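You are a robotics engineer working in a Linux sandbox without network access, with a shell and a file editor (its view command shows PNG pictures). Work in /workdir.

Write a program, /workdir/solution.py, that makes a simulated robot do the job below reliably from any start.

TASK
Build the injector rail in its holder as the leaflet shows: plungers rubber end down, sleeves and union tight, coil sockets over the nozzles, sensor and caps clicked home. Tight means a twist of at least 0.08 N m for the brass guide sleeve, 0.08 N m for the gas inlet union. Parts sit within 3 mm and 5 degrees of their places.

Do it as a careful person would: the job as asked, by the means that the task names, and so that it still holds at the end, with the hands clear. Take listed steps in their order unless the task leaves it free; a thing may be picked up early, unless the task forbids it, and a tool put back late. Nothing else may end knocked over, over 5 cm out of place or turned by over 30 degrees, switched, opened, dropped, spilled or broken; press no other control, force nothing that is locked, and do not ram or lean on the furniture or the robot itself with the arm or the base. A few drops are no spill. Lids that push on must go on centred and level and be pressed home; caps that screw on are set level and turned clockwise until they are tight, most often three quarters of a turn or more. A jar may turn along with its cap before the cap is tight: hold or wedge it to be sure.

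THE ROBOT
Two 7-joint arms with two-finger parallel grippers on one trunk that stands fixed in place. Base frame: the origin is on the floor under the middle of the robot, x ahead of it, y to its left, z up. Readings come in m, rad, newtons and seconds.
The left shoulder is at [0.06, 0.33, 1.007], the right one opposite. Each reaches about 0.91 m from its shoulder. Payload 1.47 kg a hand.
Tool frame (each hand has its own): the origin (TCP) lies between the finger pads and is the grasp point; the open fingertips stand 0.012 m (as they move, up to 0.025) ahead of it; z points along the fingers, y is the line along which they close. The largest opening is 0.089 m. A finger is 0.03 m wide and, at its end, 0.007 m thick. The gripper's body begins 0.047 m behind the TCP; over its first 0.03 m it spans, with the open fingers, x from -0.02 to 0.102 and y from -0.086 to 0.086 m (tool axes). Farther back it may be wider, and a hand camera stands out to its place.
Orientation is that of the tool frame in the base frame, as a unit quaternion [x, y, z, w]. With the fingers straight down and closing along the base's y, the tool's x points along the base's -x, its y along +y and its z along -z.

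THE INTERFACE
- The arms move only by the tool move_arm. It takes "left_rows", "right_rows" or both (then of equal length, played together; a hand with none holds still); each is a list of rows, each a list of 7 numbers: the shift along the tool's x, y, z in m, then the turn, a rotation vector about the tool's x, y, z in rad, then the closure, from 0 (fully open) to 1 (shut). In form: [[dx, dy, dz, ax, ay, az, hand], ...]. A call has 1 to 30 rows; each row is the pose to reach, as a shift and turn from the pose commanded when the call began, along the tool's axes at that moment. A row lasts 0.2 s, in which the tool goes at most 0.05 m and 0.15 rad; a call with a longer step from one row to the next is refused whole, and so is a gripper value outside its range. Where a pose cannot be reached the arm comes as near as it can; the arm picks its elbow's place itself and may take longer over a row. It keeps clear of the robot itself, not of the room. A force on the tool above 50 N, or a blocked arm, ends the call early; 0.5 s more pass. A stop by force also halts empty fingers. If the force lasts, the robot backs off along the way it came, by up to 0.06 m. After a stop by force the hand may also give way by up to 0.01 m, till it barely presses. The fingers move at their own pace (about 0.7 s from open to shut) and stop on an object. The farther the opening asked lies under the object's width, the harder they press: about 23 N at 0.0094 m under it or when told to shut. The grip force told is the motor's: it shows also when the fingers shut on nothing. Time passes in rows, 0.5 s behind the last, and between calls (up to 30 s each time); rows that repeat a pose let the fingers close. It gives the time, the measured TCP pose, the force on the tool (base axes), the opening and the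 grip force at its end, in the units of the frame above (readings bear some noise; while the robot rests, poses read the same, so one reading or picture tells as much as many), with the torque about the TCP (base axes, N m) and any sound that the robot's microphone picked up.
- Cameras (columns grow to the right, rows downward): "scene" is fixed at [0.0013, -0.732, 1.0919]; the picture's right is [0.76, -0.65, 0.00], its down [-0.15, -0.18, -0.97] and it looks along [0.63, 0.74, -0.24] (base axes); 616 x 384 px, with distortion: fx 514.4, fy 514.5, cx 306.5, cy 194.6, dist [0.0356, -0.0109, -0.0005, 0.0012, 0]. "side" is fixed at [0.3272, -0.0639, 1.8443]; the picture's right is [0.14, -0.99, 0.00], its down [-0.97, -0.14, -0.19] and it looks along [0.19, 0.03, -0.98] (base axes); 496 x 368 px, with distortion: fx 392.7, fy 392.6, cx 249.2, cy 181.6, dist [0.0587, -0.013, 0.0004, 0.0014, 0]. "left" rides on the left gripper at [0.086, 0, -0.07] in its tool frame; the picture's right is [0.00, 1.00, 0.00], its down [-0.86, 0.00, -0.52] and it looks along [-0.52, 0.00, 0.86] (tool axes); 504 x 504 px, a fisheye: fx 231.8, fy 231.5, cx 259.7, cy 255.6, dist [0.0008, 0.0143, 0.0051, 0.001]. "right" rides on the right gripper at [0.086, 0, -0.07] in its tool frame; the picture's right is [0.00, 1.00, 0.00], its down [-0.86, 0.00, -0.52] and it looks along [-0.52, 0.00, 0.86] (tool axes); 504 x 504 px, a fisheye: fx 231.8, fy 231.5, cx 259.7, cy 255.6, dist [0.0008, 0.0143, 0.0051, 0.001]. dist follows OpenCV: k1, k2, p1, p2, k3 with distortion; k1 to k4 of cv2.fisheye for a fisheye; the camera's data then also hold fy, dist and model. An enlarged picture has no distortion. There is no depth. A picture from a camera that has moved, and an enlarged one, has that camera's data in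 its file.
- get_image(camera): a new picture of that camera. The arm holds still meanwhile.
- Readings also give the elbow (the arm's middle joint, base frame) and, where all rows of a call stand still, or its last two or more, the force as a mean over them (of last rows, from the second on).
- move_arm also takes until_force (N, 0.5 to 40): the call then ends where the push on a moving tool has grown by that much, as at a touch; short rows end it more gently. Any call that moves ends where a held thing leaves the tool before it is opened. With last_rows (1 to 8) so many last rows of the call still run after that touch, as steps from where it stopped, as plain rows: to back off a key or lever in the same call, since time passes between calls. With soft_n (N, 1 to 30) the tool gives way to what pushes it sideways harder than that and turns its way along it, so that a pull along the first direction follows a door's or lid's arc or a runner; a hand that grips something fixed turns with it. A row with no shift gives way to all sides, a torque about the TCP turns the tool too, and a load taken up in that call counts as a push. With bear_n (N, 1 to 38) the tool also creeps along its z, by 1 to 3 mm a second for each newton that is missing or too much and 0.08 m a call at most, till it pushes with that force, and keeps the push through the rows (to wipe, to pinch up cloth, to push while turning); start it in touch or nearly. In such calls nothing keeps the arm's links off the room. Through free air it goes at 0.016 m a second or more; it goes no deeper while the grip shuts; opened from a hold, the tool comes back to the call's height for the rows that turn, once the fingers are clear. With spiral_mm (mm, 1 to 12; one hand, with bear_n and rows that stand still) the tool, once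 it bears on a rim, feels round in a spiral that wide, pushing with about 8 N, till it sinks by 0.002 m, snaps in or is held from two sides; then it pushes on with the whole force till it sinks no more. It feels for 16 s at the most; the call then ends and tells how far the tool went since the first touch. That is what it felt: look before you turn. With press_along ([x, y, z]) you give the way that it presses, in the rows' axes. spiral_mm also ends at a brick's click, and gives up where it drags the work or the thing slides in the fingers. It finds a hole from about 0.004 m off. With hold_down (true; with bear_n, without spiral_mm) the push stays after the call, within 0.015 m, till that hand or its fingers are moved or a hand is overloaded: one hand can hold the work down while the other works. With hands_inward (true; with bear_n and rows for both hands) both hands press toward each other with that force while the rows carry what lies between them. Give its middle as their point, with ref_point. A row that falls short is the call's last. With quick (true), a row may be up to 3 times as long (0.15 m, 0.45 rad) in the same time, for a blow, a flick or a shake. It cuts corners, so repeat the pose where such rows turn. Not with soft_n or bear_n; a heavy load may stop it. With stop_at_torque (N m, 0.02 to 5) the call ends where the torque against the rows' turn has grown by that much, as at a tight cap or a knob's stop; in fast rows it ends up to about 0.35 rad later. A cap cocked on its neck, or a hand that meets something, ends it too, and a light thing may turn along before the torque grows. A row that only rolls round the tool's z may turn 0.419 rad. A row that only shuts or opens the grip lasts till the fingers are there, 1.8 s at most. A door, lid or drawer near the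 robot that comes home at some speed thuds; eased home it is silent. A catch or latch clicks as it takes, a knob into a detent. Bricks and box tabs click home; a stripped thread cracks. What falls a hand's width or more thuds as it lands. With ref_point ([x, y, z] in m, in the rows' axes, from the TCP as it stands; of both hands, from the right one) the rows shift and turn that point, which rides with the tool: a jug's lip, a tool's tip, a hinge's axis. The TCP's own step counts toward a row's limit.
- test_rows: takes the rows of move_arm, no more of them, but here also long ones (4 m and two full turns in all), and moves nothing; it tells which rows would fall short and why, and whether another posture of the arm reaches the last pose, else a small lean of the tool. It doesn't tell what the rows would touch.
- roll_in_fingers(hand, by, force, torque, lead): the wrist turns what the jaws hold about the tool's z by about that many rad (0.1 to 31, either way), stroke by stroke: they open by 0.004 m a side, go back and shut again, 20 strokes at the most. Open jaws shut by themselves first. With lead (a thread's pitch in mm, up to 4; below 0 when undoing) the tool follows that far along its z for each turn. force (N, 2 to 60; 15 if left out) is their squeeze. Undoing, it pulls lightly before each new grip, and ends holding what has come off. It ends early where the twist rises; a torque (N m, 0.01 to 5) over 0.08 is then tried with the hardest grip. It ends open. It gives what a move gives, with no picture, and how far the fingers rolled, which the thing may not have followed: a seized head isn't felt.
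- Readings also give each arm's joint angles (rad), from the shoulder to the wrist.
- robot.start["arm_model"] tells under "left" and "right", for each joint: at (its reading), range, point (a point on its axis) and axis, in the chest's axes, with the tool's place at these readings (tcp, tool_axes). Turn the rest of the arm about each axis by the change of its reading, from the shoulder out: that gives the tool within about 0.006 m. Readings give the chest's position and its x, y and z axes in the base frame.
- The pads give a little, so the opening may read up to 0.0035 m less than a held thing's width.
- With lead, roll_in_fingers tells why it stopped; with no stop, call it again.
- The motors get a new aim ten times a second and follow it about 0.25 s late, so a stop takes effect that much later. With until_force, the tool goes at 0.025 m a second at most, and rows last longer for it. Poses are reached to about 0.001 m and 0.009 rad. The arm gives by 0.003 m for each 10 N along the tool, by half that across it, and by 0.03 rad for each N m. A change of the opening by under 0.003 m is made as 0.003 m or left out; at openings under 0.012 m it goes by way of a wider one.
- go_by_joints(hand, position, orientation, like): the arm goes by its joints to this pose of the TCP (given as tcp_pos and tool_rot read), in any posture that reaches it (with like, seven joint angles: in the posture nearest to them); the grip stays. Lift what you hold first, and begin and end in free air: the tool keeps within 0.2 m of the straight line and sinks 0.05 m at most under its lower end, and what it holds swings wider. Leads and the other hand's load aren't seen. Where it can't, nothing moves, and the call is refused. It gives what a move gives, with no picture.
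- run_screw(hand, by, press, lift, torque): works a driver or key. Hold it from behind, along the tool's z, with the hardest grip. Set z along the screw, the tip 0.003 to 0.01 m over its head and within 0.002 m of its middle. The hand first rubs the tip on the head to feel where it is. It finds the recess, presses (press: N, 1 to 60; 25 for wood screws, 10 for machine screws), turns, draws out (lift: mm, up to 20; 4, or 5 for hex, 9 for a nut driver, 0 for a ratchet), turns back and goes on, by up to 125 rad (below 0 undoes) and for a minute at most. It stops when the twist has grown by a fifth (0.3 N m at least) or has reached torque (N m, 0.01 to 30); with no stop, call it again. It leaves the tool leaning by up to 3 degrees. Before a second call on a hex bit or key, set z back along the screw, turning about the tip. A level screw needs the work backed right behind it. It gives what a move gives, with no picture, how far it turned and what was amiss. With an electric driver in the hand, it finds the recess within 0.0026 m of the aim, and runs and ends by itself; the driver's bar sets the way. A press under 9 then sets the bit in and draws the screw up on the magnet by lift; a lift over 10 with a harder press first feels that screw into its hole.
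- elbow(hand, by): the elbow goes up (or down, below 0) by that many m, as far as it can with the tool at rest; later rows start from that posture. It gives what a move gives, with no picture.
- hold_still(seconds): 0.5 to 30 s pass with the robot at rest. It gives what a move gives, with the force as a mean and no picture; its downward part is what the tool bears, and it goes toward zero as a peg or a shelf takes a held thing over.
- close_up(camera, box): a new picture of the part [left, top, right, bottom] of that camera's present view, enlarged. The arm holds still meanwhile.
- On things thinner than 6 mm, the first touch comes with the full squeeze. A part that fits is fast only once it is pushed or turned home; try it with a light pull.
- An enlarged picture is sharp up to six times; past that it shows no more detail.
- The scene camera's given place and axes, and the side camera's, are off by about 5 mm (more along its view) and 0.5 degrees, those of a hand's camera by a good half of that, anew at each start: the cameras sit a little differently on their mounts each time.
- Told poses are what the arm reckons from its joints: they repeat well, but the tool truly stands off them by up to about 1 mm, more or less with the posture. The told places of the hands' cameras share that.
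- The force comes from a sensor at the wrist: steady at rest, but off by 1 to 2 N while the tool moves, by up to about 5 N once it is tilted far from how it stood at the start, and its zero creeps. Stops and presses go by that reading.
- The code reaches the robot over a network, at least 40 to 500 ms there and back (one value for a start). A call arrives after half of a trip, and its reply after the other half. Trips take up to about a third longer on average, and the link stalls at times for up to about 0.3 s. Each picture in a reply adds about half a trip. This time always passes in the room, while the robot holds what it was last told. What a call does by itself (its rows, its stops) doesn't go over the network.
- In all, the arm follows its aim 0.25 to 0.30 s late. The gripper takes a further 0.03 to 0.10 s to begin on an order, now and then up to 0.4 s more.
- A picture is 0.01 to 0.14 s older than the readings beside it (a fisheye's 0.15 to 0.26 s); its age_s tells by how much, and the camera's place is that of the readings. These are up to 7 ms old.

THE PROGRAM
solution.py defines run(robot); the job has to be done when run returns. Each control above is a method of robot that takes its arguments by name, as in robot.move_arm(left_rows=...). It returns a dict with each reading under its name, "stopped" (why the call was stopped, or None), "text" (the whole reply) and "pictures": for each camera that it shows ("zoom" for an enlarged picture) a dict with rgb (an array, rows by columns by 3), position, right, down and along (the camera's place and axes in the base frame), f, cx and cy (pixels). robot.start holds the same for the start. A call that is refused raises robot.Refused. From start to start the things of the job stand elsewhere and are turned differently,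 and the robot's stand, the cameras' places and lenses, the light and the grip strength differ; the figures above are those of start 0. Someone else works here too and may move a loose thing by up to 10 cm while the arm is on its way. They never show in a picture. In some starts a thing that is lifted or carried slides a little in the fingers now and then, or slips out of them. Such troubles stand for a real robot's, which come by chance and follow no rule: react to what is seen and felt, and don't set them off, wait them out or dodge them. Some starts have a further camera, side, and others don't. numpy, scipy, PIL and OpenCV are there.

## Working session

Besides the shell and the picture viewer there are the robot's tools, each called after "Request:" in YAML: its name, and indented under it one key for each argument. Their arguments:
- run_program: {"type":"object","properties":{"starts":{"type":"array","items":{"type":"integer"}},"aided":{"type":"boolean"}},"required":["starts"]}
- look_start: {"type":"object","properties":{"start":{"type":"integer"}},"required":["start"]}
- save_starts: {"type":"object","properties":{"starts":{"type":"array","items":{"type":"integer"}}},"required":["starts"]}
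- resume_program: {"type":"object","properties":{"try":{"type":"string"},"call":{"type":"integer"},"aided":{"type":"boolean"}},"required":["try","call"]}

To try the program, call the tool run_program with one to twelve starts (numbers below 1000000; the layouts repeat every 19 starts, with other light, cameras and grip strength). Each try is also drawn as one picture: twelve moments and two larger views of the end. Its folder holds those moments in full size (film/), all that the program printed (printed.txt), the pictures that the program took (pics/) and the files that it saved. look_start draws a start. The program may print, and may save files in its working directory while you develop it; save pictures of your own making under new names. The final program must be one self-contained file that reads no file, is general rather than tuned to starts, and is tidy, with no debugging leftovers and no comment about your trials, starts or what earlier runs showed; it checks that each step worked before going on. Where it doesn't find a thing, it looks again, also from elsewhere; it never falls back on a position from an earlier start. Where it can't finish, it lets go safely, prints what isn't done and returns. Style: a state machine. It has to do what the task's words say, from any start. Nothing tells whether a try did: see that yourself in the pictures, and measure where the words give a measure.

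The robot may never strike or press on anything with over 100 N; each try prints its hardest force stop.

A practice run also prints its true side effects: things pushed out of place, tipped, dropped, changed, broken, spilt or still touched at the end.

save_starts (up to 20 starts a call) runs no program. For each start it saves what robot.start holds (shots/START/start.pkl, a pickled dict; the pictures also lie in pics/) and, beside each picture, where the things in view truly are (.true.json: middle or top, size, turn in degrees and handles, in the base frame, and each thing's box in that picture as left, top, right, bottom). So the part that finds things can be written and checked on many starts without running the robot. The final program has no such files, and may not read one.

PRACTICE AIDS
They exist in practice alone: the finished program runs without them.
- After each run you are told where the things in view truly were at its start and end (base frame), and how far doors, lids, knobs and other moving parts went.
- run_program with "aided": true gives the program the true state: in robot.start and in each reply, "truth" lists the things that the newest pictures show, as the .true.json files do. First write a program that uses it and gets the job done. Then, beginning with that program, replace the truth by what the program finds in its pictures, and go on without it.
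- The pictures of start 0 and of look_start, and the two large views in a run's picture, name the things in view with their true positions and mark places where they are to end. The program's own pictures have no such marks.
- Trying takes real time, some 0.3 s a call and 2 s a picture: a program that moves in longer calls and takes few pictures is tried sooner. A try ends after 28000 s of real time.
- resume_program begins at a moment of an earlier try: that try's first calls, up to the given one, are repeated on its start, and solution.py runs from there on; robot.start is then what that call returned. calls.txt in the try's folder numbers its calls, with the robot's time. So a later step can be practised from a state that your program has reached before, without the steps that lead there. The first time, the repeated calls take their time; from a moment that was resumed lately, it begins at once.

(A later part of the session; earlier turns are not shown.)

```bash
cd /workdir; cat src/e_vision.py src/f_scene.py
```

```text
# ---------------------------------------------------------------- measuring things by their edges

def edge_marks(view, thing, reach, covers, pivot):
    """For each edge point in sight: the offsets and strengths of the picture's edges across it, its weight,
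    how its offset grows with a shift and a turn about the pivot, and the size of a pixel there."""
    camera = view.pose
    points, tangents, lengths = thing.shape.edges_seen(thing.pose.to_local(camera.p))
    points, tangents = thing.pose.to_world(points), tangents @ thing.pose.R.T
    keep = view.holds(view.project(points), 4)
    covers = [(cover.shape, cover.pose) for cover in covers if cover is not thing
              and np.linalg.norm(cover.middle - thing.middle) < cover.shape.radius + thing.shape.radius + 0.06]
    for shape, pose in [(view.fingers, view.tool), *covers]:
        keep[keep] = ~shape.hides(pose.to_local(points[keep]), pose.to_local(camera.p),
                                  0.5 * MM if shape is view.fingers else -0.2 * MM)
    if keep.sum() < 8:
        return None
    points, tangents, lengths = points[keep], tangents[keep], lengths[keep]
    pixels, sight = view.project(points), unit(points - camera.p)
    across = np.cross(sight, tangents)
    weights = lengths * np.linalg.norm(across, axis=1)
    across = unit(across)
    along = unit(view.project(points + 1e-4 * tangents) - pixels)
    normal = np.c_[-along[:, 1], along[:, 0]]
    gain = ((view.project(points + 1e-4 * across) - pixels) * normal).sum(1) / 1e-4
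    gain = np.where(np.abs(gain) < 1, 1, gain)

    step = max(0.5, np.median(np.abs(gain)) * 0.1 * MM)
    steps = np.arange(-(count := int(reach * np.median(np.abs(gain)) / step) + 8), count + 1) * step
    lines = pixels[:, None] + steps[:, None] * normal[:, None]
    profile = sum(np.sqrt(cv2.remap(view.rgb, (lines + side * along[:, None]).astype(np.float32), None,
                                    cv2.INTER_LINEAR, borderMode=cv2.BORDER_REPLICATE) + np.float32(4))
                  for side in np.array([-2, 0, 2]) * step) / 3
    kernel = np.arange(-5, 6) * np.exp(-np.arange(-5, 6) ** 2 / 6)
    slope = np.linalg.norm(cv2.filter2D(profile, -1, kernel[None] / kernel[6:].sum()), axis=2)
    before, here, after = slope[:, :-2], slope[:, 1:-1], slope[:, 2:]
    strength = np.where((here > before) & (here >= after), here ** 2 / (here ** 2 + 0.5), 0)
    offsets = steps[1:-1] + step * (after - before) / (2 * np.maximum(2 * here - before - after, 1e-6))
    best = np.argsort(-strength * np.exp(-(steps[1:-1] / steps[-1]) ** 2), axis=1)[:, :6]
    return (np.take_along_axis(offsets, best, 1) / gain[:, None], np.take_along_axis(strength, best, 1), weights,
            np.c_[across, np.cross(points - pivot, across)], 1 / np.abs(gain))


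def fit_edges(thing, views, spread, axes=np.eye(3), reach=4 * MM, covers=(), riders=()):
    """Moves a thing, with any that ride on it, onto their edges in the views. spread tells how far it may shift
    and turn along the axes. Gives the fitted thing and the share of the edges that the pictures show."""
    expected, thing = thing, Thing(thing.kind, thing.pose)
    freedoms = np.kron(np.eye(2), axes) * np.maximum(spread, 1e-6)
    share = 0.0
    for blurs in ((reach / 4, reach / 6, reach / 9), (0.5 * MM, 0.4 * MM, 0.3 * MM), (0.25 * MM,) * 4):
        group = [thing, *(Thing(rider.kind, thing.pose @ expected.pose.inverse() @ rider.pose) for rider in riders)]
        marks = [edge_marks(view, member, reach, [*covers, *group], thing.middle) for view in views for member in group]
        marks = [mark for mark in marks if mark is not None]
        if not marks:
            return thing, 0.0
        offsets, strength, lengths, rates, pixel = (np.concatenate(column) for column in zip(*marks))
        weights = lengths * min(1 / (2 * MM), 30 * len(views) ** 0.5 / lengths.sum())

        def support(change, blur):
            misses = offsets - (change @ rates.T)[..., None]
            return strength * np.exp(-0.5 * misses ** 2 / (blur ** 2 + (0.5 * pixel[:, None]) ** 2))

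        change = np.zeros(6)
        if reach > 2 * MM:
            loosest = np.argsort(spread[:3])[1:]
            trials = grid(*[np.linspace(-0.75, 0.75, 9) * reach] * 2) @ np.c_[axes.T[loosest], np.zeros((2, 3))]
            change = trials[np.argmax(support(trials, reach / 8).max(2) @ lengths)]
        strayed = np.linalg.solve(freedoms, np.r_[thing.middle - expected.middle,
                                                  turn_vector(thing.pose.R @ expected.pose.R.T)])
        for blur in np.repeat(blurs, 3):
            pulls = support(change, blur)
            total = pulls.sum(1)
            aims = (pulls * offsets).sum(1) / (total + 1e-9)
            scaled = rates @ freedoms
            trust = scaled.T * weights * total / (total + 0.15) / (0.3 * MM) ** 2
            change = freedoms @ np.linalg.solve(trust @ scaled + np.eye(6), trust @ aims - strayed)
        thing.pose = thing.pose.turned(turn(change[3:]), thing.middle).shifted(change[:3])
        share = support(change, 0.4 * MM).max(1) @ lengths / lengths.sum()
        reach = 1.5 * MM
    return thing, float(share)


# ---------------------------------------------------------------- finding things by their colours

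MAP_CORNER, MAP_PITCH, MAP_SIZE = np.array([0.2, -0.7, 0.0]), 2 * MM, (420, 700)
SIGHT_RANGE = 0.48


def colour_map(views, colours, height):
    """How much the views agree on these colours at this height, over the whole bench."""
    total, weight = np.zeros((2, *MAP_SIZE[::-1]), np.float32)
    for view in views:
        likeness = view.likeness[[COLOUR_INDEX[colour] for colour in colours]].max(0)
        seen = view.from_above((likeness.astype(np.int16) + 150).astype(np.uint8), MAP_CORNER + UP * height,
                               MAP_PITCH, MAP_SIZE, cv2.INTER_NEAREST)
        reach = np.sqrt(max(SIGHT_RANGE ** 2 - (view.pose.p[2] - height) ** 2, 0))
        below = np.round((view.pose.p - MAP_CORNER)[:2] / MAP_PITCH).astype(int)
        near = cv2.circle(np.zeros_like(seen), below.tolist(), int(reach / MAP_PITCH), 1, -1) * (seen > 0)
        total += (seen - np.float32(150)) * near
        weight += near
    return total / (weight + 0.2) / 100


def map_points(rows, columns):
    return MAP_CORNER + np.c_[columns, rows, np.zeros(len(rows))] * MAP_PITCH


def colour_agreement(shape, pose, shifts, views):
    """For each shift of the pose: how much colour the shape accounts for, and how well it agrees, from -1 to 1."""
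    points, normals, colours = (column[::max(1, len(shape.skin[0]) // 400)] for column in shape.skin)
    index, shiny = np.array([COLOUR_INDEX[colour] for colour in colours]), np.isin(colours, SHINY)
    points, normals = pose.to_world(points), normals @ pose.R.T
    total, weight = np.zeros((2, len(shifts)))
    for view in views:
        sight = unit(view.pose.p - points)
        facing = (sight * normals).sum(1)
        mirrors_bench = 2 * facing * normals[:, 2] < sight[:, 2]
        seen = (facing > 0) & ~(shiny & mirrors_bench)
        pixels = view.project(points[seen] + shifts[:, None])
        inside = view.holds(pixels)
        columns, rows = np.moveaxis(np.where(inside[..., None], pixels + 0.5, 0).astype(int), -1, 0)
        total += (view.likeness[index[seen], rows, columns] * inside) @ facing[seen] / 100
        weight += inside @ facing[seen]
    return total, total / (weight + 1)


def match_colours(kind, rest, spot, views):
    """The place and heading near a spot at which a kind's colours fit best: how much, how well, and the pose."""
    stride, swing = max(3 * MM, kind.shape.radius / 12), np.pi / 9
    spins = not (kind.turned and abs(rest.axis[2]) > 0.9)
    best, yaws = (-np.inf,), np.arange(18 if spins else 1) * swing
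    while stride > MM:
        shifts, before = np.c_[grid(*[np.arange(-2, 3) * stride] * 2), np.zeros(25)], best[0]
        for yaw in yaws:
            pose = Pose(spot, turn(UP * yaw)) @ rest
            total, agreement = colour_agreement(kind.shape, pose, shifts, views)
            i = np.argmax(total)
            if total[i] > best[0] + 1e-6:
                best = total[i], agreement[i], pose.shifted(shifts[i]), spot + shifts[i], yaw
        if best[0] < before + 0.02 * abs(best[0]) + 1:
            stride, swing = stride / 2, swing / 2
        spot, yaws = best[3], best[4] + swing / 2 * np.array([-1, 0, 1] if spins else [0])
    return best[:3]


def views_of(points, views, most):
    """The nearest views that show one of these points."""
    showing = [view for view in views if view.holds(view.project(points), 8).any()]
    return sorted(showing, key=lambda view: np.linalg.norm(view.pose.p - points.mean(0)))[:most]


# ---------------------------------------------------------------- what is where

ON_A_FLOOR = np.array([5 * MM, 5 * MM, 0.7 * MM, 0.003, 0.003, 0.2])
IN_A_SEAT = np.array([1 * MM, 1 * MM, 2 * MM, 0.02, 0.02, 0.2])


def upright_prism(mask, z0, z1):
    """The convex outline of a mask over the bench, as a solid between two heights."""
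    hull = cv2.approxPolyDP(cv2.convexHull(cv2.findNonZero(mask.astype(np.uint8))), 2, True)[:, 0]
    return Solid(*(map_points(hull[:, 1], hull[:, 0]) / MM + UP * z for z in (z0, z1)))


class Scene:
    """The bench with the things on it. Its top is at z = 0."""

    def __init__(self):
        self.things = []
        self.bench = None
        self.seats = [Seat(step, place, self) for step in STEPS for place in step.places]

    def all(self, kind):
        return [thing for thing in self.things if thing.kind is kind]

    def missing(self):
        return [kind for kind in KINDS if len(self.all(kind)) < kind.count]

    def built(self):
        """The parts that are home, the rail first."""
        return [seat.part for seat in self.seats if seat.part]

    def loose(self):
        return [thing for thing in self.things if thing.kind in (RAIL, *SMALL_PARTS) and thing not in self.built()]

    def outline_bench(self, views):
        agreement = colour_map(views, ["bench"], 0.0)
        top = cv2.morphologyEx((agreement > 0.5).astype(np.uint8), cv2.MORPH_OPEN, np.ones((9, 9)))
        self.bench = Shape(bench=[upright_prism(top, -1000, 1000)])

    def find_leaflet(self, views):
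        """The leaflet is the broadest white on the bench; its foot is the straight edge that faces the robot."""
        agreement = colour_map(views, ["steel"], 0.0)
        rows, columns = np.nonzero(agreement > 0.2)
        paper = np.zeros(agreement.shape, np.uint8)
        paper[rows, columns] = self.bench.distance(map_points(rows, columns)) < 0
        paper = cv2.morphologyEx(cv2.morphologyEx(paper, cv2.MORPH_CLOSE, np.ones((5, 5))), cv2.MORPH_OPEN, np.ones((5, 5)))
        count, labels, sizes, _ = cv2.connectedComponentsWithStats(paper)
        if count < 2 or sizes[1:, cv2.CC_STAT_AREA].max() * MAP_PITCH ** 2 < 0.012:
            return
        paper = labels == 1 + np.argmax(sizes[1:, cv2.CC_STAT_AREA])
        rows = np.flatnonzero(paper.any(1))
        front = paper[rows].argmax(1)
        apart = len(rows) // 3
        slope = np.median((front[apart:] - front[:-apart]) / apart)
        offset = np.median(front - slope * rows)
        ends = rows[np.abs(front - slope * rows - offset) < 3][[0, -1]]
        right, left = map_points(ends, slope * ends + offset)
        guess = Thing(LEAFLET, Pose((left + right) / 2, turn(UP * heading(right - left))))
        self.add(fit_edges(guess, views, ON_A_FLOOR, reach=12 * MM)[0], views)

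    def outline_clutter(self, views):
        """Adds whatever large things the views have left unexplained, to keep clear of."""
        agreement = colour_map(views, ["bench"], 10 * MM)
        other = cv2.morphologyEx((agreement < -0.2).astype(np.uint8), cv2.MORPH_CLOSE, np.ones((5, 5)))
        count, labels = cv2.connectedComponents(cv2.morphologyEx(other, cv2.MORPH_OPEN, np.ones((27, 27))))
        for label in range(1, count):
            spread = other & cv2.dilate((labels == label).astype(np.uint8), np.ones((25, 25)))
            self.add(Thing(Kind("clutter", 0, Shape(spacing=5, steel=[upright_prism(spread, 0, 25)])), Pose()), views)

    def add(self, thing, views):
        self.things.append(thing)
        for view in views:
            view.explain(thing)

    def explain(self, views):
        """Blanks what the views show of known things and of the room round the bench."""
        for view in views:
            pixels = grid(*(np.arange(2, size, 4) for size in view.size[::-1]))[:, ::-1].astype(float)
            beyond = (self.bench.distance(view.on_bench(pixels)) > -4 * MM).reshape(-1, (view.size[0] + 1) // 4)
            view.likeness[:, cv2.resize(beyond.astype(np.uint8), tuple(view.size)) > 0] = 0
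            for thing in self.things:
                view.explain(thing)

    def floor(self, kind, rest, spot):
        """The height on which a part would rest at a spot."""
        floors = [0.0]
        for thing in self.things if kind in SMALL_PARTS else ():
            x, y, _ = np.abs(thing.pose.to_local(spot)) / MM
            if thing.kind is BLOCK and x < 90 and y < 26:
                slim = kind in (PLUNGER, SENSOR) and abs(rest.axis[2]) > 0.9
                in_hole = slim and np.hypot(np.subtract(BLOCK_HOLES, x), y).min() < 7
                floors.append(BLOCK_HOLE_FLOOR + 2 * (kind is SENSOR) if in_hole else BLOCK_HEIGHT)
            elif thing.kind is RAIL and x < 120 and y < 17:
                floors.append(round(thing.pose.p[2] / MM) + RAIL_HEIGHT)
            elif thing.kind is HOLDER and x < 150 and y < 31.2:
                floors.append(HOLDER_FLOOR)
        return max(floors) * MM

    @staticmethod
    def hints(kind, rest, views):
        """Spots at which the views show a kind's colours, at the height that they have in this rest."""
        points, normals, colours = kind.shape.skin
        top = normals @ rest.R[2] > 0.4
        points = rest.to_world(points[top])
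        width = points[:, :2].std(0).mean() / MAP_PITCH
        spots = []
        for lift in (0, 9 * MM) if kind is PLUNGER and rest is kind.rests[0] else (0,):
            agreement = colour_map(views, set(colours[top]), points[:, 2].mean() + lift)
            smooth = cv2.GaussianBlur(np.maximum(agreement, 0), (0, 0), 0.6 * width)
            peaks = (smooth == cv2.dilate(smooth, np.ones((2 * int(width) + 3,) * 2))) & (smooth > 0.2)
            coloured = map_points(*np.nonzero(agreement > 0.5))
            for spot in map_points(*np.nonzero(peaks))[np.argsort(-smooth[peaks])[:2 * kind.count + 2]]:
                for _ in range(0 if kind in SMALL_PARTS else 4):
                    spot = np.vstack([spot, coloured[np.linalg.norm(coloured - spot, axis=1) < kind.shape.radius]]).mean(0)
                if all(np.linalg.norm(spot - other) > 5 * MM for other in spots):
                    spots.append(spot)
        return spots

    def guesses(self, kind, views):
        """Poses in which a kind's colours fit the views, with how much they account for; the best first."""
        guesses = []
        for rest in kind.rests:
            for spot in self.hints(kind, rest, views):
                near = views_of(spot + rest.to_world(kind.shape.corners), views, 6 if kind in SMALL_PARTS else 12)
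                around = np.c_[grid(*[(-7 * MM, 0, 7 * MM)] * 2), np.zeros(9)] + spot
                for floor in {self.floor(kind, rest, point) for point in around}:
                    total, agreement, pose = match_colours(kind, rest, spot + UP * floor, near)
                    if agreement > 0.2:
                        guesses.append((total, Thing(kind, pose), rest, floor, near))
        return sorted(guesses, key=lambda guess: -guess[0])

    def finds(self, kind, views):
        """Fitted things of a kind, each with how sure it is; the surest first."""
        finds = []
        for total, guess, rest, floor, near in self.guesses(kind, views):
            if any(sureness > 0.3 and total < 0.75 * other_total and np.linalg.norm(other.middle - guess.middle) < 0.015
                   for sureness, other_total, other in finds):
                continue
            ways = 1 if kind.turned and abs(rest.axis[2]) > 0.9 else 4 if kind is COIL else 2
            for _ in range(ways):
                guess.pose = guess.pose.turned(turn(UP * 2 * np.pi / ways), guess.middle)
                thing, share = fit_edges(guess, near[:5], ON_A_FLOOR, reach=7 * MM + kind.shape.radius / 60,
                                         covers=self.things)
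                agreement = colour_agreement(kind.shape, thing.pose, np.zeros((1, 3)), near)[1][0]
                if abs(self.floor(kind, rest, thing.middle) - floor) < MM:
                    finds.append((share * max(agreement, 0) ** 0.5, total, thing))
        return sorted(finds, key=lambda find: -find[0])

    def search(self, views, kinds):
        """Adds the missing things of these kinds that the explained views show."""
        for kind in kinds:
            for sureness, _, thing in self.finds(kind, views) if len(self.all(kind)) < kind.count else ():
                if sureness > 0.2 and len(self.all(kind)) < kind.count and not self.overlaps(thing):
                    self.add(thing, views)

    def search_seats(self, views):
        """Adds missing parts that have fallen into an open seat of theirs."""
        first_open = next((seat.kind for seat in self.seats if not seat.part), None)
        for seat in self.seats:
            if seat.kind is first_open and seat.kind in self.missing() and not seat.part:
                guess = Thing(seat.kind, seat.pose.shifted(UP * seat.slack))
                thing, share = fit_edges(guess, views, IN_A_SEAT, covers=self.things)
                if share > 0.55 and not any(seat.holds(other) for other in self.loose()):
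                    self.add(thing, views)

    def overlaps(self, thing):
        core = thing.middle + 0.7 * (thing.pose.to_world(thing.shape.cloud[::7]) - thing.middle)
        return any(other.shape.distance(other.pose.to_local(core)).min() < -MM for other in self.things
                   if other.kind is not BLOCK or thing.kind not in (PLUNGER, SENSOR))

    def blockers(self, shape, pose, margin, besides=()):
        """The things that come within a margin of a shape at this pose."""
        corners = pose.to_world(shape.corners)
        low, high = corners.min(0) - margin, corners.max(0) + margin
        for thing in self.things:
            if thing not in besides and np.linalg.norm(thing.middle - np.clip(thing.middle, low, high)) < thing.shape.radius:
                points = thing.pose.to_world(thing.shape.cloud)
                points = points[((points > low) & (points < high)).all(1)]
                if len(points) and shape.distance(pose.to_local(points)).min() < margin:
                    yield thing

    def fits(self, shape, pose, margin, besides=(), above_bench=0.8 * MM):
        return (pose.to_world(shape.corners)[:, 2].min() > above_bench
                and not any(self.blockers(shape, pose, margin, besides)))

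    def hand_fits(self, arm, tool, opening, margin, besides=(), above_bench=0.8 * MM):
        wrist = Pose(arm.posture(tool.p, tool.R)[3])
        return (self.fits(hand_shape(opening), tool, margin, besides, above_bench)
                and self.fits(WRIST, wrist, 10 * MM, above_bench=10 * MM))

    def free_spots(self, besides):
        """Spots on the near part of the bench, each with the room that there is round it."""
        spots = grid(np.arange(0.3, 0.7, 0.02), np.arange(-0.5, 0.51, 0.02), [0.0])
        room = -self.bench.distance(spots)
        for thing in self.things:
            if thing not in besides:
                points = thing.pose.to_world(thing.shape.cloud[::9])[:, :2]
                room = np.minimum(room, cKDTree(points).query(spots[:, :2])[0])
        return spots, room
```

```bash
cd /workdir; cat src/g_planner.py src/h_hand.py
```

```text
# ---------------------------------------------------------------- planning how to move a part

LEANS = np.radians([0, 10, -10, 20, -20, 25, -25, 30, -30, 35, -35, 40, -40, 45, 50, 55, 60, 65])
PAD_HALF_WIDTH, BITE = 15 * MM, 6 * MM
HAND_MARGIN, STANDOFF, HOVER = 1.8 * MM, 35 * MM, 16 * MM
UPRIGHT = np.radians(10)


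@dataclass
class Grip:
    """A way to hold a part: which of its jaws, with the tool at this yaw, leaning with the camera up (or down)."""
    hand: Arm
    jaws: int
    yaw: float
    lean: float
    opening: float = 0.0
    cost: float = 0.0

    def width(self, thing):
        return thing.kind.jaws[self.jaws][1]

    def tool(self, thing):
        """Puts the pads' lowest corner under the middle of the jaws, and turns the yaw to suit the thing."""
        closing, width, middle = thing.kind.jaws[self.jaws]
        yaw = min(grip_yaws(thing, closing, self.yaw), key=lambda yaw: -np.cos(yaw - self.yaw), default=self.yaw)
        contact = thing.pose.to_world(middle)
        drop = np.clip(contact[2] - max(thing.bottom, 0) - 2.4 * MM, 2 * MM, BITE)
        slope, side = np.tan(abs(self.lean)) + 1e-6, 1 if self.lean >= 0 else -1
        aside = (min(drop / slope, 2 * PAD_HALF_WIDTH) - drop * slope) / 2
        axes = tool_axes(yaw) @ turn(EY * self.lean)
        corner = (-side * PAD_HALF_WIDTH, 0, finger_tip(width) - MM)
        return Pose(contact - UP * drop + side * level(yaw) * aside - axes @ corner, axes)


@dataclass
class Transfer:
    """Takes a thing with a grip and brings it to a goal: its seat, or a spot on the bench on the way there."""
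    thing: Thing
    grip: Grip
    goal: Pose
    tool_at_goal: Pose
    seat: Seat = None


def grip_yaws(thing, closing, first=0.0):
    """The yaws of the tool at which the fingers close level along a direction of the thing."""
    if closing is None and abs(thing.pose.axis[2]) > 0.8:
        return first + np.arange(24) * np.pi / 12
    if closing is None:
        return heading(thing.pose.axis) + np.array([0, np.pi])
    direction = thing.pose.R @ closing
    return heading(direction) + np.array([-0.5, 0.5]) * np.pi if abs(direction[2]) < 0.25 else np.array([])


def quarter_turns_left(thing):
    return int(np.ceil((thing.tilt - UPRIGHT) / np.radians(115)))


def strain_under(hand, tools, lift):
    """The strain of a hand at these tool poses and a little over them."""
    places, axes = np.array([tool.p for tool in tools]), np.array([tool.R for tool in tools])
    return (hand.strain(places, axes) + hand.strain(places + UP * lift, axes)) / 2


class Planner:
    """Finds the first transfer of the shortest chain of them that gets a part to its seat."""

    def __init__(self, scene, hands):
        self.scene, self.hands = scene, hands
        self.banned = []
        self.moving = self.spots = self.room = None

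    def next_transfer(self, seats):
        """A transfer toward filling one of these seats, which are all for the same kind; None if there is none."""
        loose = self.scene.loose()
        parts = sorted((thing for thing in loose if thing.kind is seats[0].kind),
                       key=lambda part: min(np.linalg.norm(part.middle - hand.pose.p) for hand in self.hands))
        for seat in seats:
            for thing in self.scene.blockers(seat.kind.shape, seat.pose, 3 * MM):
                if thing in loose and thing.kind is not RAIL and not (thing in parts and len(seats) == 1):
                    if transfer := self.chain(thing, [seat], 0) if seat.holds(thing) else self.put_aside(thing, seat):
                        return transfer
        for relays in range(4):
            for part in parts:
                if transfer := self.chain(part, seats, relays):
                    return transfer
        for part in parts:
            for thing in self.scene.blockers(part.shape, part.pose, 50 * MM, [part]):
                if thing in loose and (transfer := self.put_aside(thing, seats[0])):
                    return transfer
        return None

    def begin(self, thing):
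        self.moving = thing
        self.spots, self.room = self.scene.free_spots([thing])

    def chain(self, part, seats, relays):
        self.begin(part)
        return self.first_link(part, seats, relays)

    def put_aside(self, thing, seat):
        self.begin(thing)
        return next(self.relays(thing, seat, raising=False), None)

    def first_link(self, thing, seats, relays):
        """The first transfer of a chain that has so many relays, or None."""
        if relays == 0:
            return self.to_seat(thing, seats)
        turns = quarter_turns_left(thing)
        nearest = min(seats, key=lambda seat: np.linalg.norm(seat.pose.p - thing.middle))
        for raising in [True] * (0 < turns <= relays) + [False] * (turns < relays):
            for transfer in self.relays(thing, nearest, raising):
                if self.first_link(Thing(thing.kind, transfer.goal), seats, relays - 1):
                    return transfer
        return None

    def is_banned(self, hand, tool):
        return any(hand is other and np.linalg.norm(tool.p - pose.p) < 0.02
                   and np.linalg.norm(turn_vector(tool.R.T @ pose.R)) < 0.3 for other, pose in self.banned)

    def opening_for(self, grip, thing, tool):
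        """How wide the fingers can be round a thing, coming from above; None if there is no room."""
        width = grip.width(thing)
        local = (tool.inverse() @ thing.pose).to_world(thing.shape.cloud)
        if self.is_banned(grip.hand, tool) or hand_shape(width + 3 * MM).distance(local).min() < 0.7 * MM:
            return None
        for play in (14 * MM, 8 * MM, 4.5 * MM):
            if all(self.scene.hand_fits(grip.hand, tool.shifted(UP * lift), opening, HAND_MARGIN, [self.moving])
                   for lift, opening in ((0, width + play), (0, width), (15 * MM, width + play))):
                return width + play
        return None

    def grips(self, thing, penalty):
        """The grips that the hands reach and have room for, the easiest first; penalty adds to their cost."""
        options = []
        for hand in self.hands:
            grips = [Grip(hand, jaws, yaw, lean) for jaws, (closing, _, _) in enumerate(thing.kind.jaws)
                     for yaw in grip_yaws(thing, closing) for lean in LEANS]
            grips = [grip for grip in grips if penalty(grip) < np.inf]
            if grips and np.linalg.norm(thing.middle - hand.shoulder) < 0.93:
                tools, here = [grip.tool(thing) for grip in grips], hand.pose
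                for grip, tool, strain in zip(grips, tools, strain_under(hand, tools, STANDOFF)):
                    awkward = (thing.kind.jaws[grip.jaws][0] is UP) + 0.1 * grip.jaws + 0.6 * abs(grip.lean)
                    detour = np.linalg.norm(tool.p - here.p) + 0.05 * np.linalg.norm(turn_vector(tool.R.T @ here.R))
                    grip.cost = strain + awkward + detour + penalty(grip)
                    options.append((grip, tool))
        tight = []
        for grip, tool in sorted((pair for pair in options if pair[0].cost < np.inf), key=lambda pair: pair[0].cost):
            grip.opening = self.opening_for(grip, thing, tool)
            if grip.opening and grip.opening < grip.width(thing) + 7 * MM:
                tight.append((grip, tool))
            elif grip.opening:
                yield grip, tool
        yield from tight

    def seatings(self, hand, thing, seats, hold):
        """The ways in which a hand reaches the seats with a thing held so, as (cost, seat, tool); the easiest first."""
        spins = np.arange(24) * np.pi / 12 if thing.kind.turned else [0]
        ways = [(seat, seat.pose @ Pose(R=turn(UP * spin)) @ hold.inverse()) for seat in seats for spin in spins]
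        strains = strain_under(hand, [tool for _, tool in ways], seats[0].depth + HOVER)
        start = thing.pose @ hold.inverse()
        return sorted(((strain + 2 * np.linalg.norm(tool.p - hand.shoulder) + 0.1 * np.linalg.norm(turn_vector(tool.R.T @ start.R)),
                        seat, tool) for (seat, tool), strain in zip(ways, strains) if strain < np.inf), key=lambda way: way[0])

    def to_seat(self, thing, seats):
        """A transfer straight to a seat, with the fingers pointing down."""
        if thing.tilt > UPRIGHT:
            return None
        easiest = {}
        for hand in self.hands:
            yaws = grip_yaws(thing, thing.kind.jaws[0][0])[:1 if thing.kind.turned else 2]
            holds = [Grip(hand, 0, yaw, 0.0).tool(thing).inverse() @ thing.pose for yaw in yaws]
            easiest[hand] = min((way[0] for hold in holds for way in self.seatings(hand, thing, seats, hold)), default=np.inf)
        for grip, tool in self.grips(thing, lambda grip: np.inf if grip.lean or grip.jaws else easiest[grip.hand]):
            hold = tool.inverse() @ thing.pose
            for _, seat, there in self.seatings(grip.hand, thing, seats, hold) if easiest[grip.hand] < np.inf else ():
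                if (not self.is_banned(grip.hand, there)
                        and self.scene.hand_fits(grip.hand, there, grip.width(thing) + 7 * MM, MM, [self.moving])):
                    return Transfer(thing, grip, there @ hold, there, seat)
            if thing.kind.turned:
                easiest[grip.hand] = np.inf
        return None

    def raised(self, thing, tool):
        """The turns about the closing direction that bring a held thing a quarter turn nearer to upright."""
        if abs(tool.R[:, 1] @ thing.pose.axis) > 0.2:
            return []
        if quarter_turns_left(thing) > 1:
            return [turn(tool.R[:, 1] * side * np.pi / 2) for side in (1, -1)]
        return [shortest_turn(thing.pose.axis, UP)]

    def put_downs(self, thing, grip, tool, swing, near):
        """For each yaw, a transfer to the best free spot, with the thing swung; the easiest first."""
        thing_there = Thing(thing.kind, thing.pose.turned(swing, thing.middle))
        shift = -thing_there.middle * (1, 1, 0) - UP * thing_there.bottom
        pose, tool = thing_there.pose.shifted(shift), tool.turned(swing, thing.middle).shifted(shift)
        lowest = tool.to_world(hand_shape(grip.width(thing)).corners)[:, 2].min()
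        fall = max(0.0, 1.2 * MM - lowest)
        if fall > {CAP: 10 * MM, COIL: 4 * MM}.get(thing.kind, 0.3 * MM) or -tool.axis[2] < np.cos(LEANS[-1] + 0.03):
            return
        roomy = self.room > thing.shape.radius + 25 * MM
        spots = self.spots[roomy] + UP * fall
        detour = (2 * np.linalg.norm(spots - near, axis=1) + 0.7 * np.linalg.norm(spots - thing.middle, axis=1)
                  - 8 * np.minimum(self.room[roomy] - thing.shape.radius, 0.06))
        options = []
        for yaw in np.arange(-6, 6) * np.pi / 6:
            spin = turn(UP * yaw)
            costs = detour + 0.08 * abs(yaw) + grip.hand.strain(spots + spin @ tool.p, spin @ tool.R)
            order = np.argsort(costs)[:np.isfinite(costs).sum()]
            if len(order):
                options.append((costs[order[0]], [Pose(spots[i], spin) for i in order[:40:4]]))
        for _, places in sorted(options, key=lambda option: option[0]):
            for place in places:
                if (not self.is_banned(grip.hand, place @ tool) and self.scene.hand_fits(
                        grip.hand, place @ tool, grip.width(thing) + 14 * MM, 8 * MM, [self.moving])):
                    yield Transfer(thing, grip, place @ pose, place @ tool)
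                    break

    def relays(self, thing, seat, raising):
        """Transfers to spots on the bench before a seat, which raise the thing or keep its tilt."""
        def penalty(grip):
            if not raising:
                return 0.0
            return np.inf if abs(grip.lean) < np.radians(22) else 1.2 * abs(abs(grip.lean) - np.pi / 4) - 0.6 * abs(grip.lean)

        near = np.array([min(seat.pose.p[0] - 0.13, 0.47), 0.7 * seat.pose.p[1], 0])
        served = set()
        for grip, tool in self.grips(thing, penalty):
            for swing in () if grip.hand in served else self.raised(thing, tool) if raising else [np.eye(3)]:
                for transfer in islice(self.put_downs(thing, grip, tool, swing, near), 3 if thing.kind.turned else 12):
                    served.add(grip.hand)
                    yield transfer
            if len(served) == len(self.hands):
                return


# ---------------------------------------------------------------- what a hand can do

CLEARANCES, TRAVEL_MARGIN = (0.065, 0.09, 0.115, 0.16), 12 * MM
SEEN, WELL_SEEN = 0.45, 0.72
IN_THE_FINGERS = np.array([1 * MM, 0.4 * MM, 1.5 * MM, 0.008, 0.04, 0.01])
BOLTED = np.array([2 * MM, 2 * MM, 1 * MM, 0.001, 0.001, 0.004])
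PARK = (0.3, 0.52, 0.32, 1.3, 0, 0)
# Where the left hand goes to see its half of the bench: x, y, z, yaw and the lean about x and y. The right mirrors it.
SURVEY = (
    (0.40, 0.12, 0.28, 0.5, 0, 0), (0.55, 0.06, 0.28, 0.1, 0, 0), (0.62, 0.12, 0.28, 0.3, 0, -0.15),
    (0.68, 0.32, 0.28, 0.4, 0, -0.15), (0.64, 0.44, 0.28, 0.9, 0, 0), (0.45, 0.42, 0.28, 0.8, 0, 0),
    (0.46, 0.42, 0.24, 1.9, 0.35, 0), (0.42, 0.40, 0.28, 3.0, 0, 0), (0.55, 0.42, 0.28, 4.4, 0, 0),
    (0.50, 0.22, 0.24, 4.6, -0.35, 0), (0.42, 0.14, 0.28, 3.4, 0, 0), (0.45, 0.25, 0.24, 2.0, 0, 0.3),
    (0.52, 0.28, 0.28, 0.8, 0, 0))


class Lost(Setback):
    """A part is not where it was."""

    def __init__(self, thing, how):
        super().__init__(f"a {thing.kind.name} {how}")
        self.thing = thing


class Hand(Arm):
    """An arm at work in the scene, with its camera and the load that it holds."""

    def __init__(self, robot, hand, readings, scene):
        super().__init__(robot, hand, readings)
        self.scene, self.eye = scene, Eye(self, robot.start["pictures"][hand])
        self.load = self.hold = self.load_width = None
        self.sounds = ""

    def call(self, control, **arguments):
        reply = super().call(control, **arguments)
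        self.sounds += reply.get("heard") or ""
        if self.load:
            self.load.pose = self.pose @ self.hold
            if self.width < 0.6 * self.load_width:
                dropped, self.load = self.load, None
                raise Lost(dropped, "slipped out of the fingers")
        return reply

    # ------------------------------------------------------------ moving through free air

    def is_at(self, goal):
        miss = self.pose.inverse() @ goal
        return np.linalg.norm(miss.p) < 3 * MM and np.linalg.norm(turn_vector(miss.R)) < 0.03

    def go(self, *goals, step=0.045):
        reply = self.follow(self.route(goals), step)
        if not reply["stopped"] and not self.is_at(goals[-1]) and np.linalg.norm(self.pose.p - goals[-1].p) < 0.02:
            reply = self.follow(self.route(goals[-1:]), step)
        if reply["stopped"] or not self.is_at(goals[-1]):
            raise Setback(f"the {self.hand} hand did not get to its goal: {reply['stopped'] or 'out of reach'}")

    def lowest(self, tool):
        """The height of the lowest point of the hand and its load at a tool pose."""
        corners = hand_shape(self.width).corners
        if self.load:
            corners = np.vstack([corners, self.hold.to_world(self.load.shape.corners)])
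        return tool.to_world(corners)[:, 2].min()

    def raised(self, tool, clearance):
        """The pose over a tool pose that is so far clear of the bench, drawn in as far as the arm needs it."""
        tool = tool.shifted(UP * max(0.0, clearance - self.lowest(tool)))
        while self.posture(tool.p, tool.R)[0] < 0.005:
            tool = tool.shifted(unit((self.shoulder - tool.p) * (1, 1, 0)) * 3 * MM)
        return tool

    def clears(self, tool, margin=TRAVEL_MARGIN):
        return (self.scene.hand_fits(self, tool, self.width, margin, [self.load])
                and (not self.load or self.scene.fits(self.load.shape, tool @ self.hold, margin, [self.load])))

    def travel(self, goal):
        """Goes up, across and down to a goal, by way of the bench's near side where the leaflet is in the way."""
        here = self.pose
        if np.linalg.norm((goal.p - here.p)[:2]) < 8 * MM and np.linalg.norm(turn_vector(here.R.T @ goal.R)) < 0.2:
            return self.go(goal)
        for drawn_in, clearance in grid((0, 0.06, 0.15, 0.25), CLEARANCES):
            up, over = (self.raised(pose, clearance) for pose in (here, goal))
            via = [end.shifted(-EX * np.clip(end.p[0] - 0.4, 0, drawn_in)) for end in (up, over) if drawn_in]
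            poses = [up, *between(up, self.route([up, *via, over])[1:], 0.025)]
            if all(self.lowest(pose) > 0.8 * CLEARANCES[0] and self.clears(pose) for pose in poses):
                return self.go(up, *via, over, goal)
        raise Setback(f"the {self.hand} hand finds no free way")

    def station(self, x, y, z, yaw, lean_x, lean_y):
        return Pose((x, y * self.side, z), tool_axes(yaw * self.side, (lean_x * self.side, lean_y, 0)))

    def park(self):
        if not self.is_at(self.station(*PARK)):
            self.travel(self.station(*PARK))

    def rise(self, height):
        """Goes straight up, as far as the arm reaches."""
        self.follow([self.pose.shifted(UP * max(height, 0))], 0.015)

    # ------------------------------------------------------------ touching

    def feel(self, *goals, force, step=4 * MM):
        """Moves gently through the goals and tells whether a touch has ended the move."""
        return bool(self.follow(goals, step, until_force=force)["stopped"])

    def spiral(self, force):
        """Feels round for the hole on whose rim the load bears, and pushes the load in."""
        self.call("move_arm", **self.rows([self.pose] * 3), bear_n=force, spiral_mm=3.5)

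    def grasp(self, thing, grip):
        self.set_opening(0.0)
        if abs(self.width - grip.width(thing)) > 2.5 * MM:
            self.set_opening(grip.opening)
            raise Lost(thing, "is not between the fingers")
        hold = self.pose.inverse() @ thing.pose
        self.hold = hold.shifted(-EY * hold.to_world(thing.kind.jaws[grip.jaws][2])[1])
        self.load, self.load_width = thing, self.width

    def release(self, play):
        self.load = None
        self.set_opening(self.load_width + play)

    # ------------------------------------------------------------ looking

    def survey(self, shift):
        views = []
        for station in SURVEY:
            self.go(self.station(*station).shifted(shift))
            views.append(self.eye.wide_view())
        return views

    def views_round(self, spot, radius):
        """Pictures of the bench round a spot, from three sides or as near to them as the hand gets."""
        inward, views = unit((self.shoulder - spot) * (1, 1, 0)), []
        for swing in (-1.3, 0, 1.3):
            tools = [Pose(spot * (1, 1, 0) + UP * 0.2 + inward * back, tool_axes(heading(inward) + swing))
                     for back in (*np.arange(0, 0.4, 0.02), -0.05, -0.1, -0.15)]
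            for tool in islice((tool for tool in tools if self.strain(tool.p, tool.R) < 1 and self.clears(tool)), 1):
                self.travel(tool)
                views.append(self.eye.close_view(spot, radius))
        return views

    def look_at(self, thing, border=10 * MM):
        return self.eye.close_view(thing.middle, thing.shape.radius + border)

    def measure(self, thing, views, spread=ON_A_FLOOR, starts=None, axes=np.eye(3), reach=5 * MM):
        """Updates a thing's pose from the best of the starts, if the views show it; tells whether they do."""
        covers, best, best_share = [other for other in self.scene.things if other is not thing], None, 0.0
        for start in starts or [thing.pose]:
            fitted, share = fit_edges(Thing(thing.kind, start), views, spread, axes, reach, covers)
            if share > best_share + 0.02:
                best, best_share = fitted, share
            if best_share > WELL_SEEN:
                break
        if best_share > SEEN:
            thing.pose = best.pose
        return best_share > SEEN

    def measure_load(self, views):
        """Finds how the load sits in the fingers now; it may have slid or swung between the pads."""
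        tool, load = self.pose, self.load
        pads = tool.to_world(UP * (finger_tip(self.width) - 8 * MM))
        starts = [load.pose.turned(turn(tool.R[:, 1] * swing), pads).shifted(tool.axis * slide * MM)
                  for swing in (0, 0.2, -0.2) for slide in (0, 6, -6, 12)]
        if not self.measure(load, views, IN_THE_FINGERS, starts, tool.R, 4 * MM):
            raise Setback(f"the {load.kind.name} cannot be made out in the fingers")
        self.hold = tool.inverse() @ load.pose

    def measure_work(self, views):
        """Updates where the holder and all that is built in it stand, as this hand sees them."""
        work = [*self.scene.built(), *self.scene.all(HOLDER)]
        riders = [part for part in work[1:-1] if views_of(part.pose.to_world(part.shape.corners), views, 1)]
        covers = [thing for thing in self.scene.things if thing not in (work[0], *riders)]
        fitted, share = fit_edges(work[0], views, BOLTED, reach=5 * MM, covers=covers, riders=riders)
        motion = fitted.pose @ work[0].pose.inverse()
        for thing in work if share > SEEN else ():
            thing.pose = motion @ thing.pose
        return share > SEEN
```

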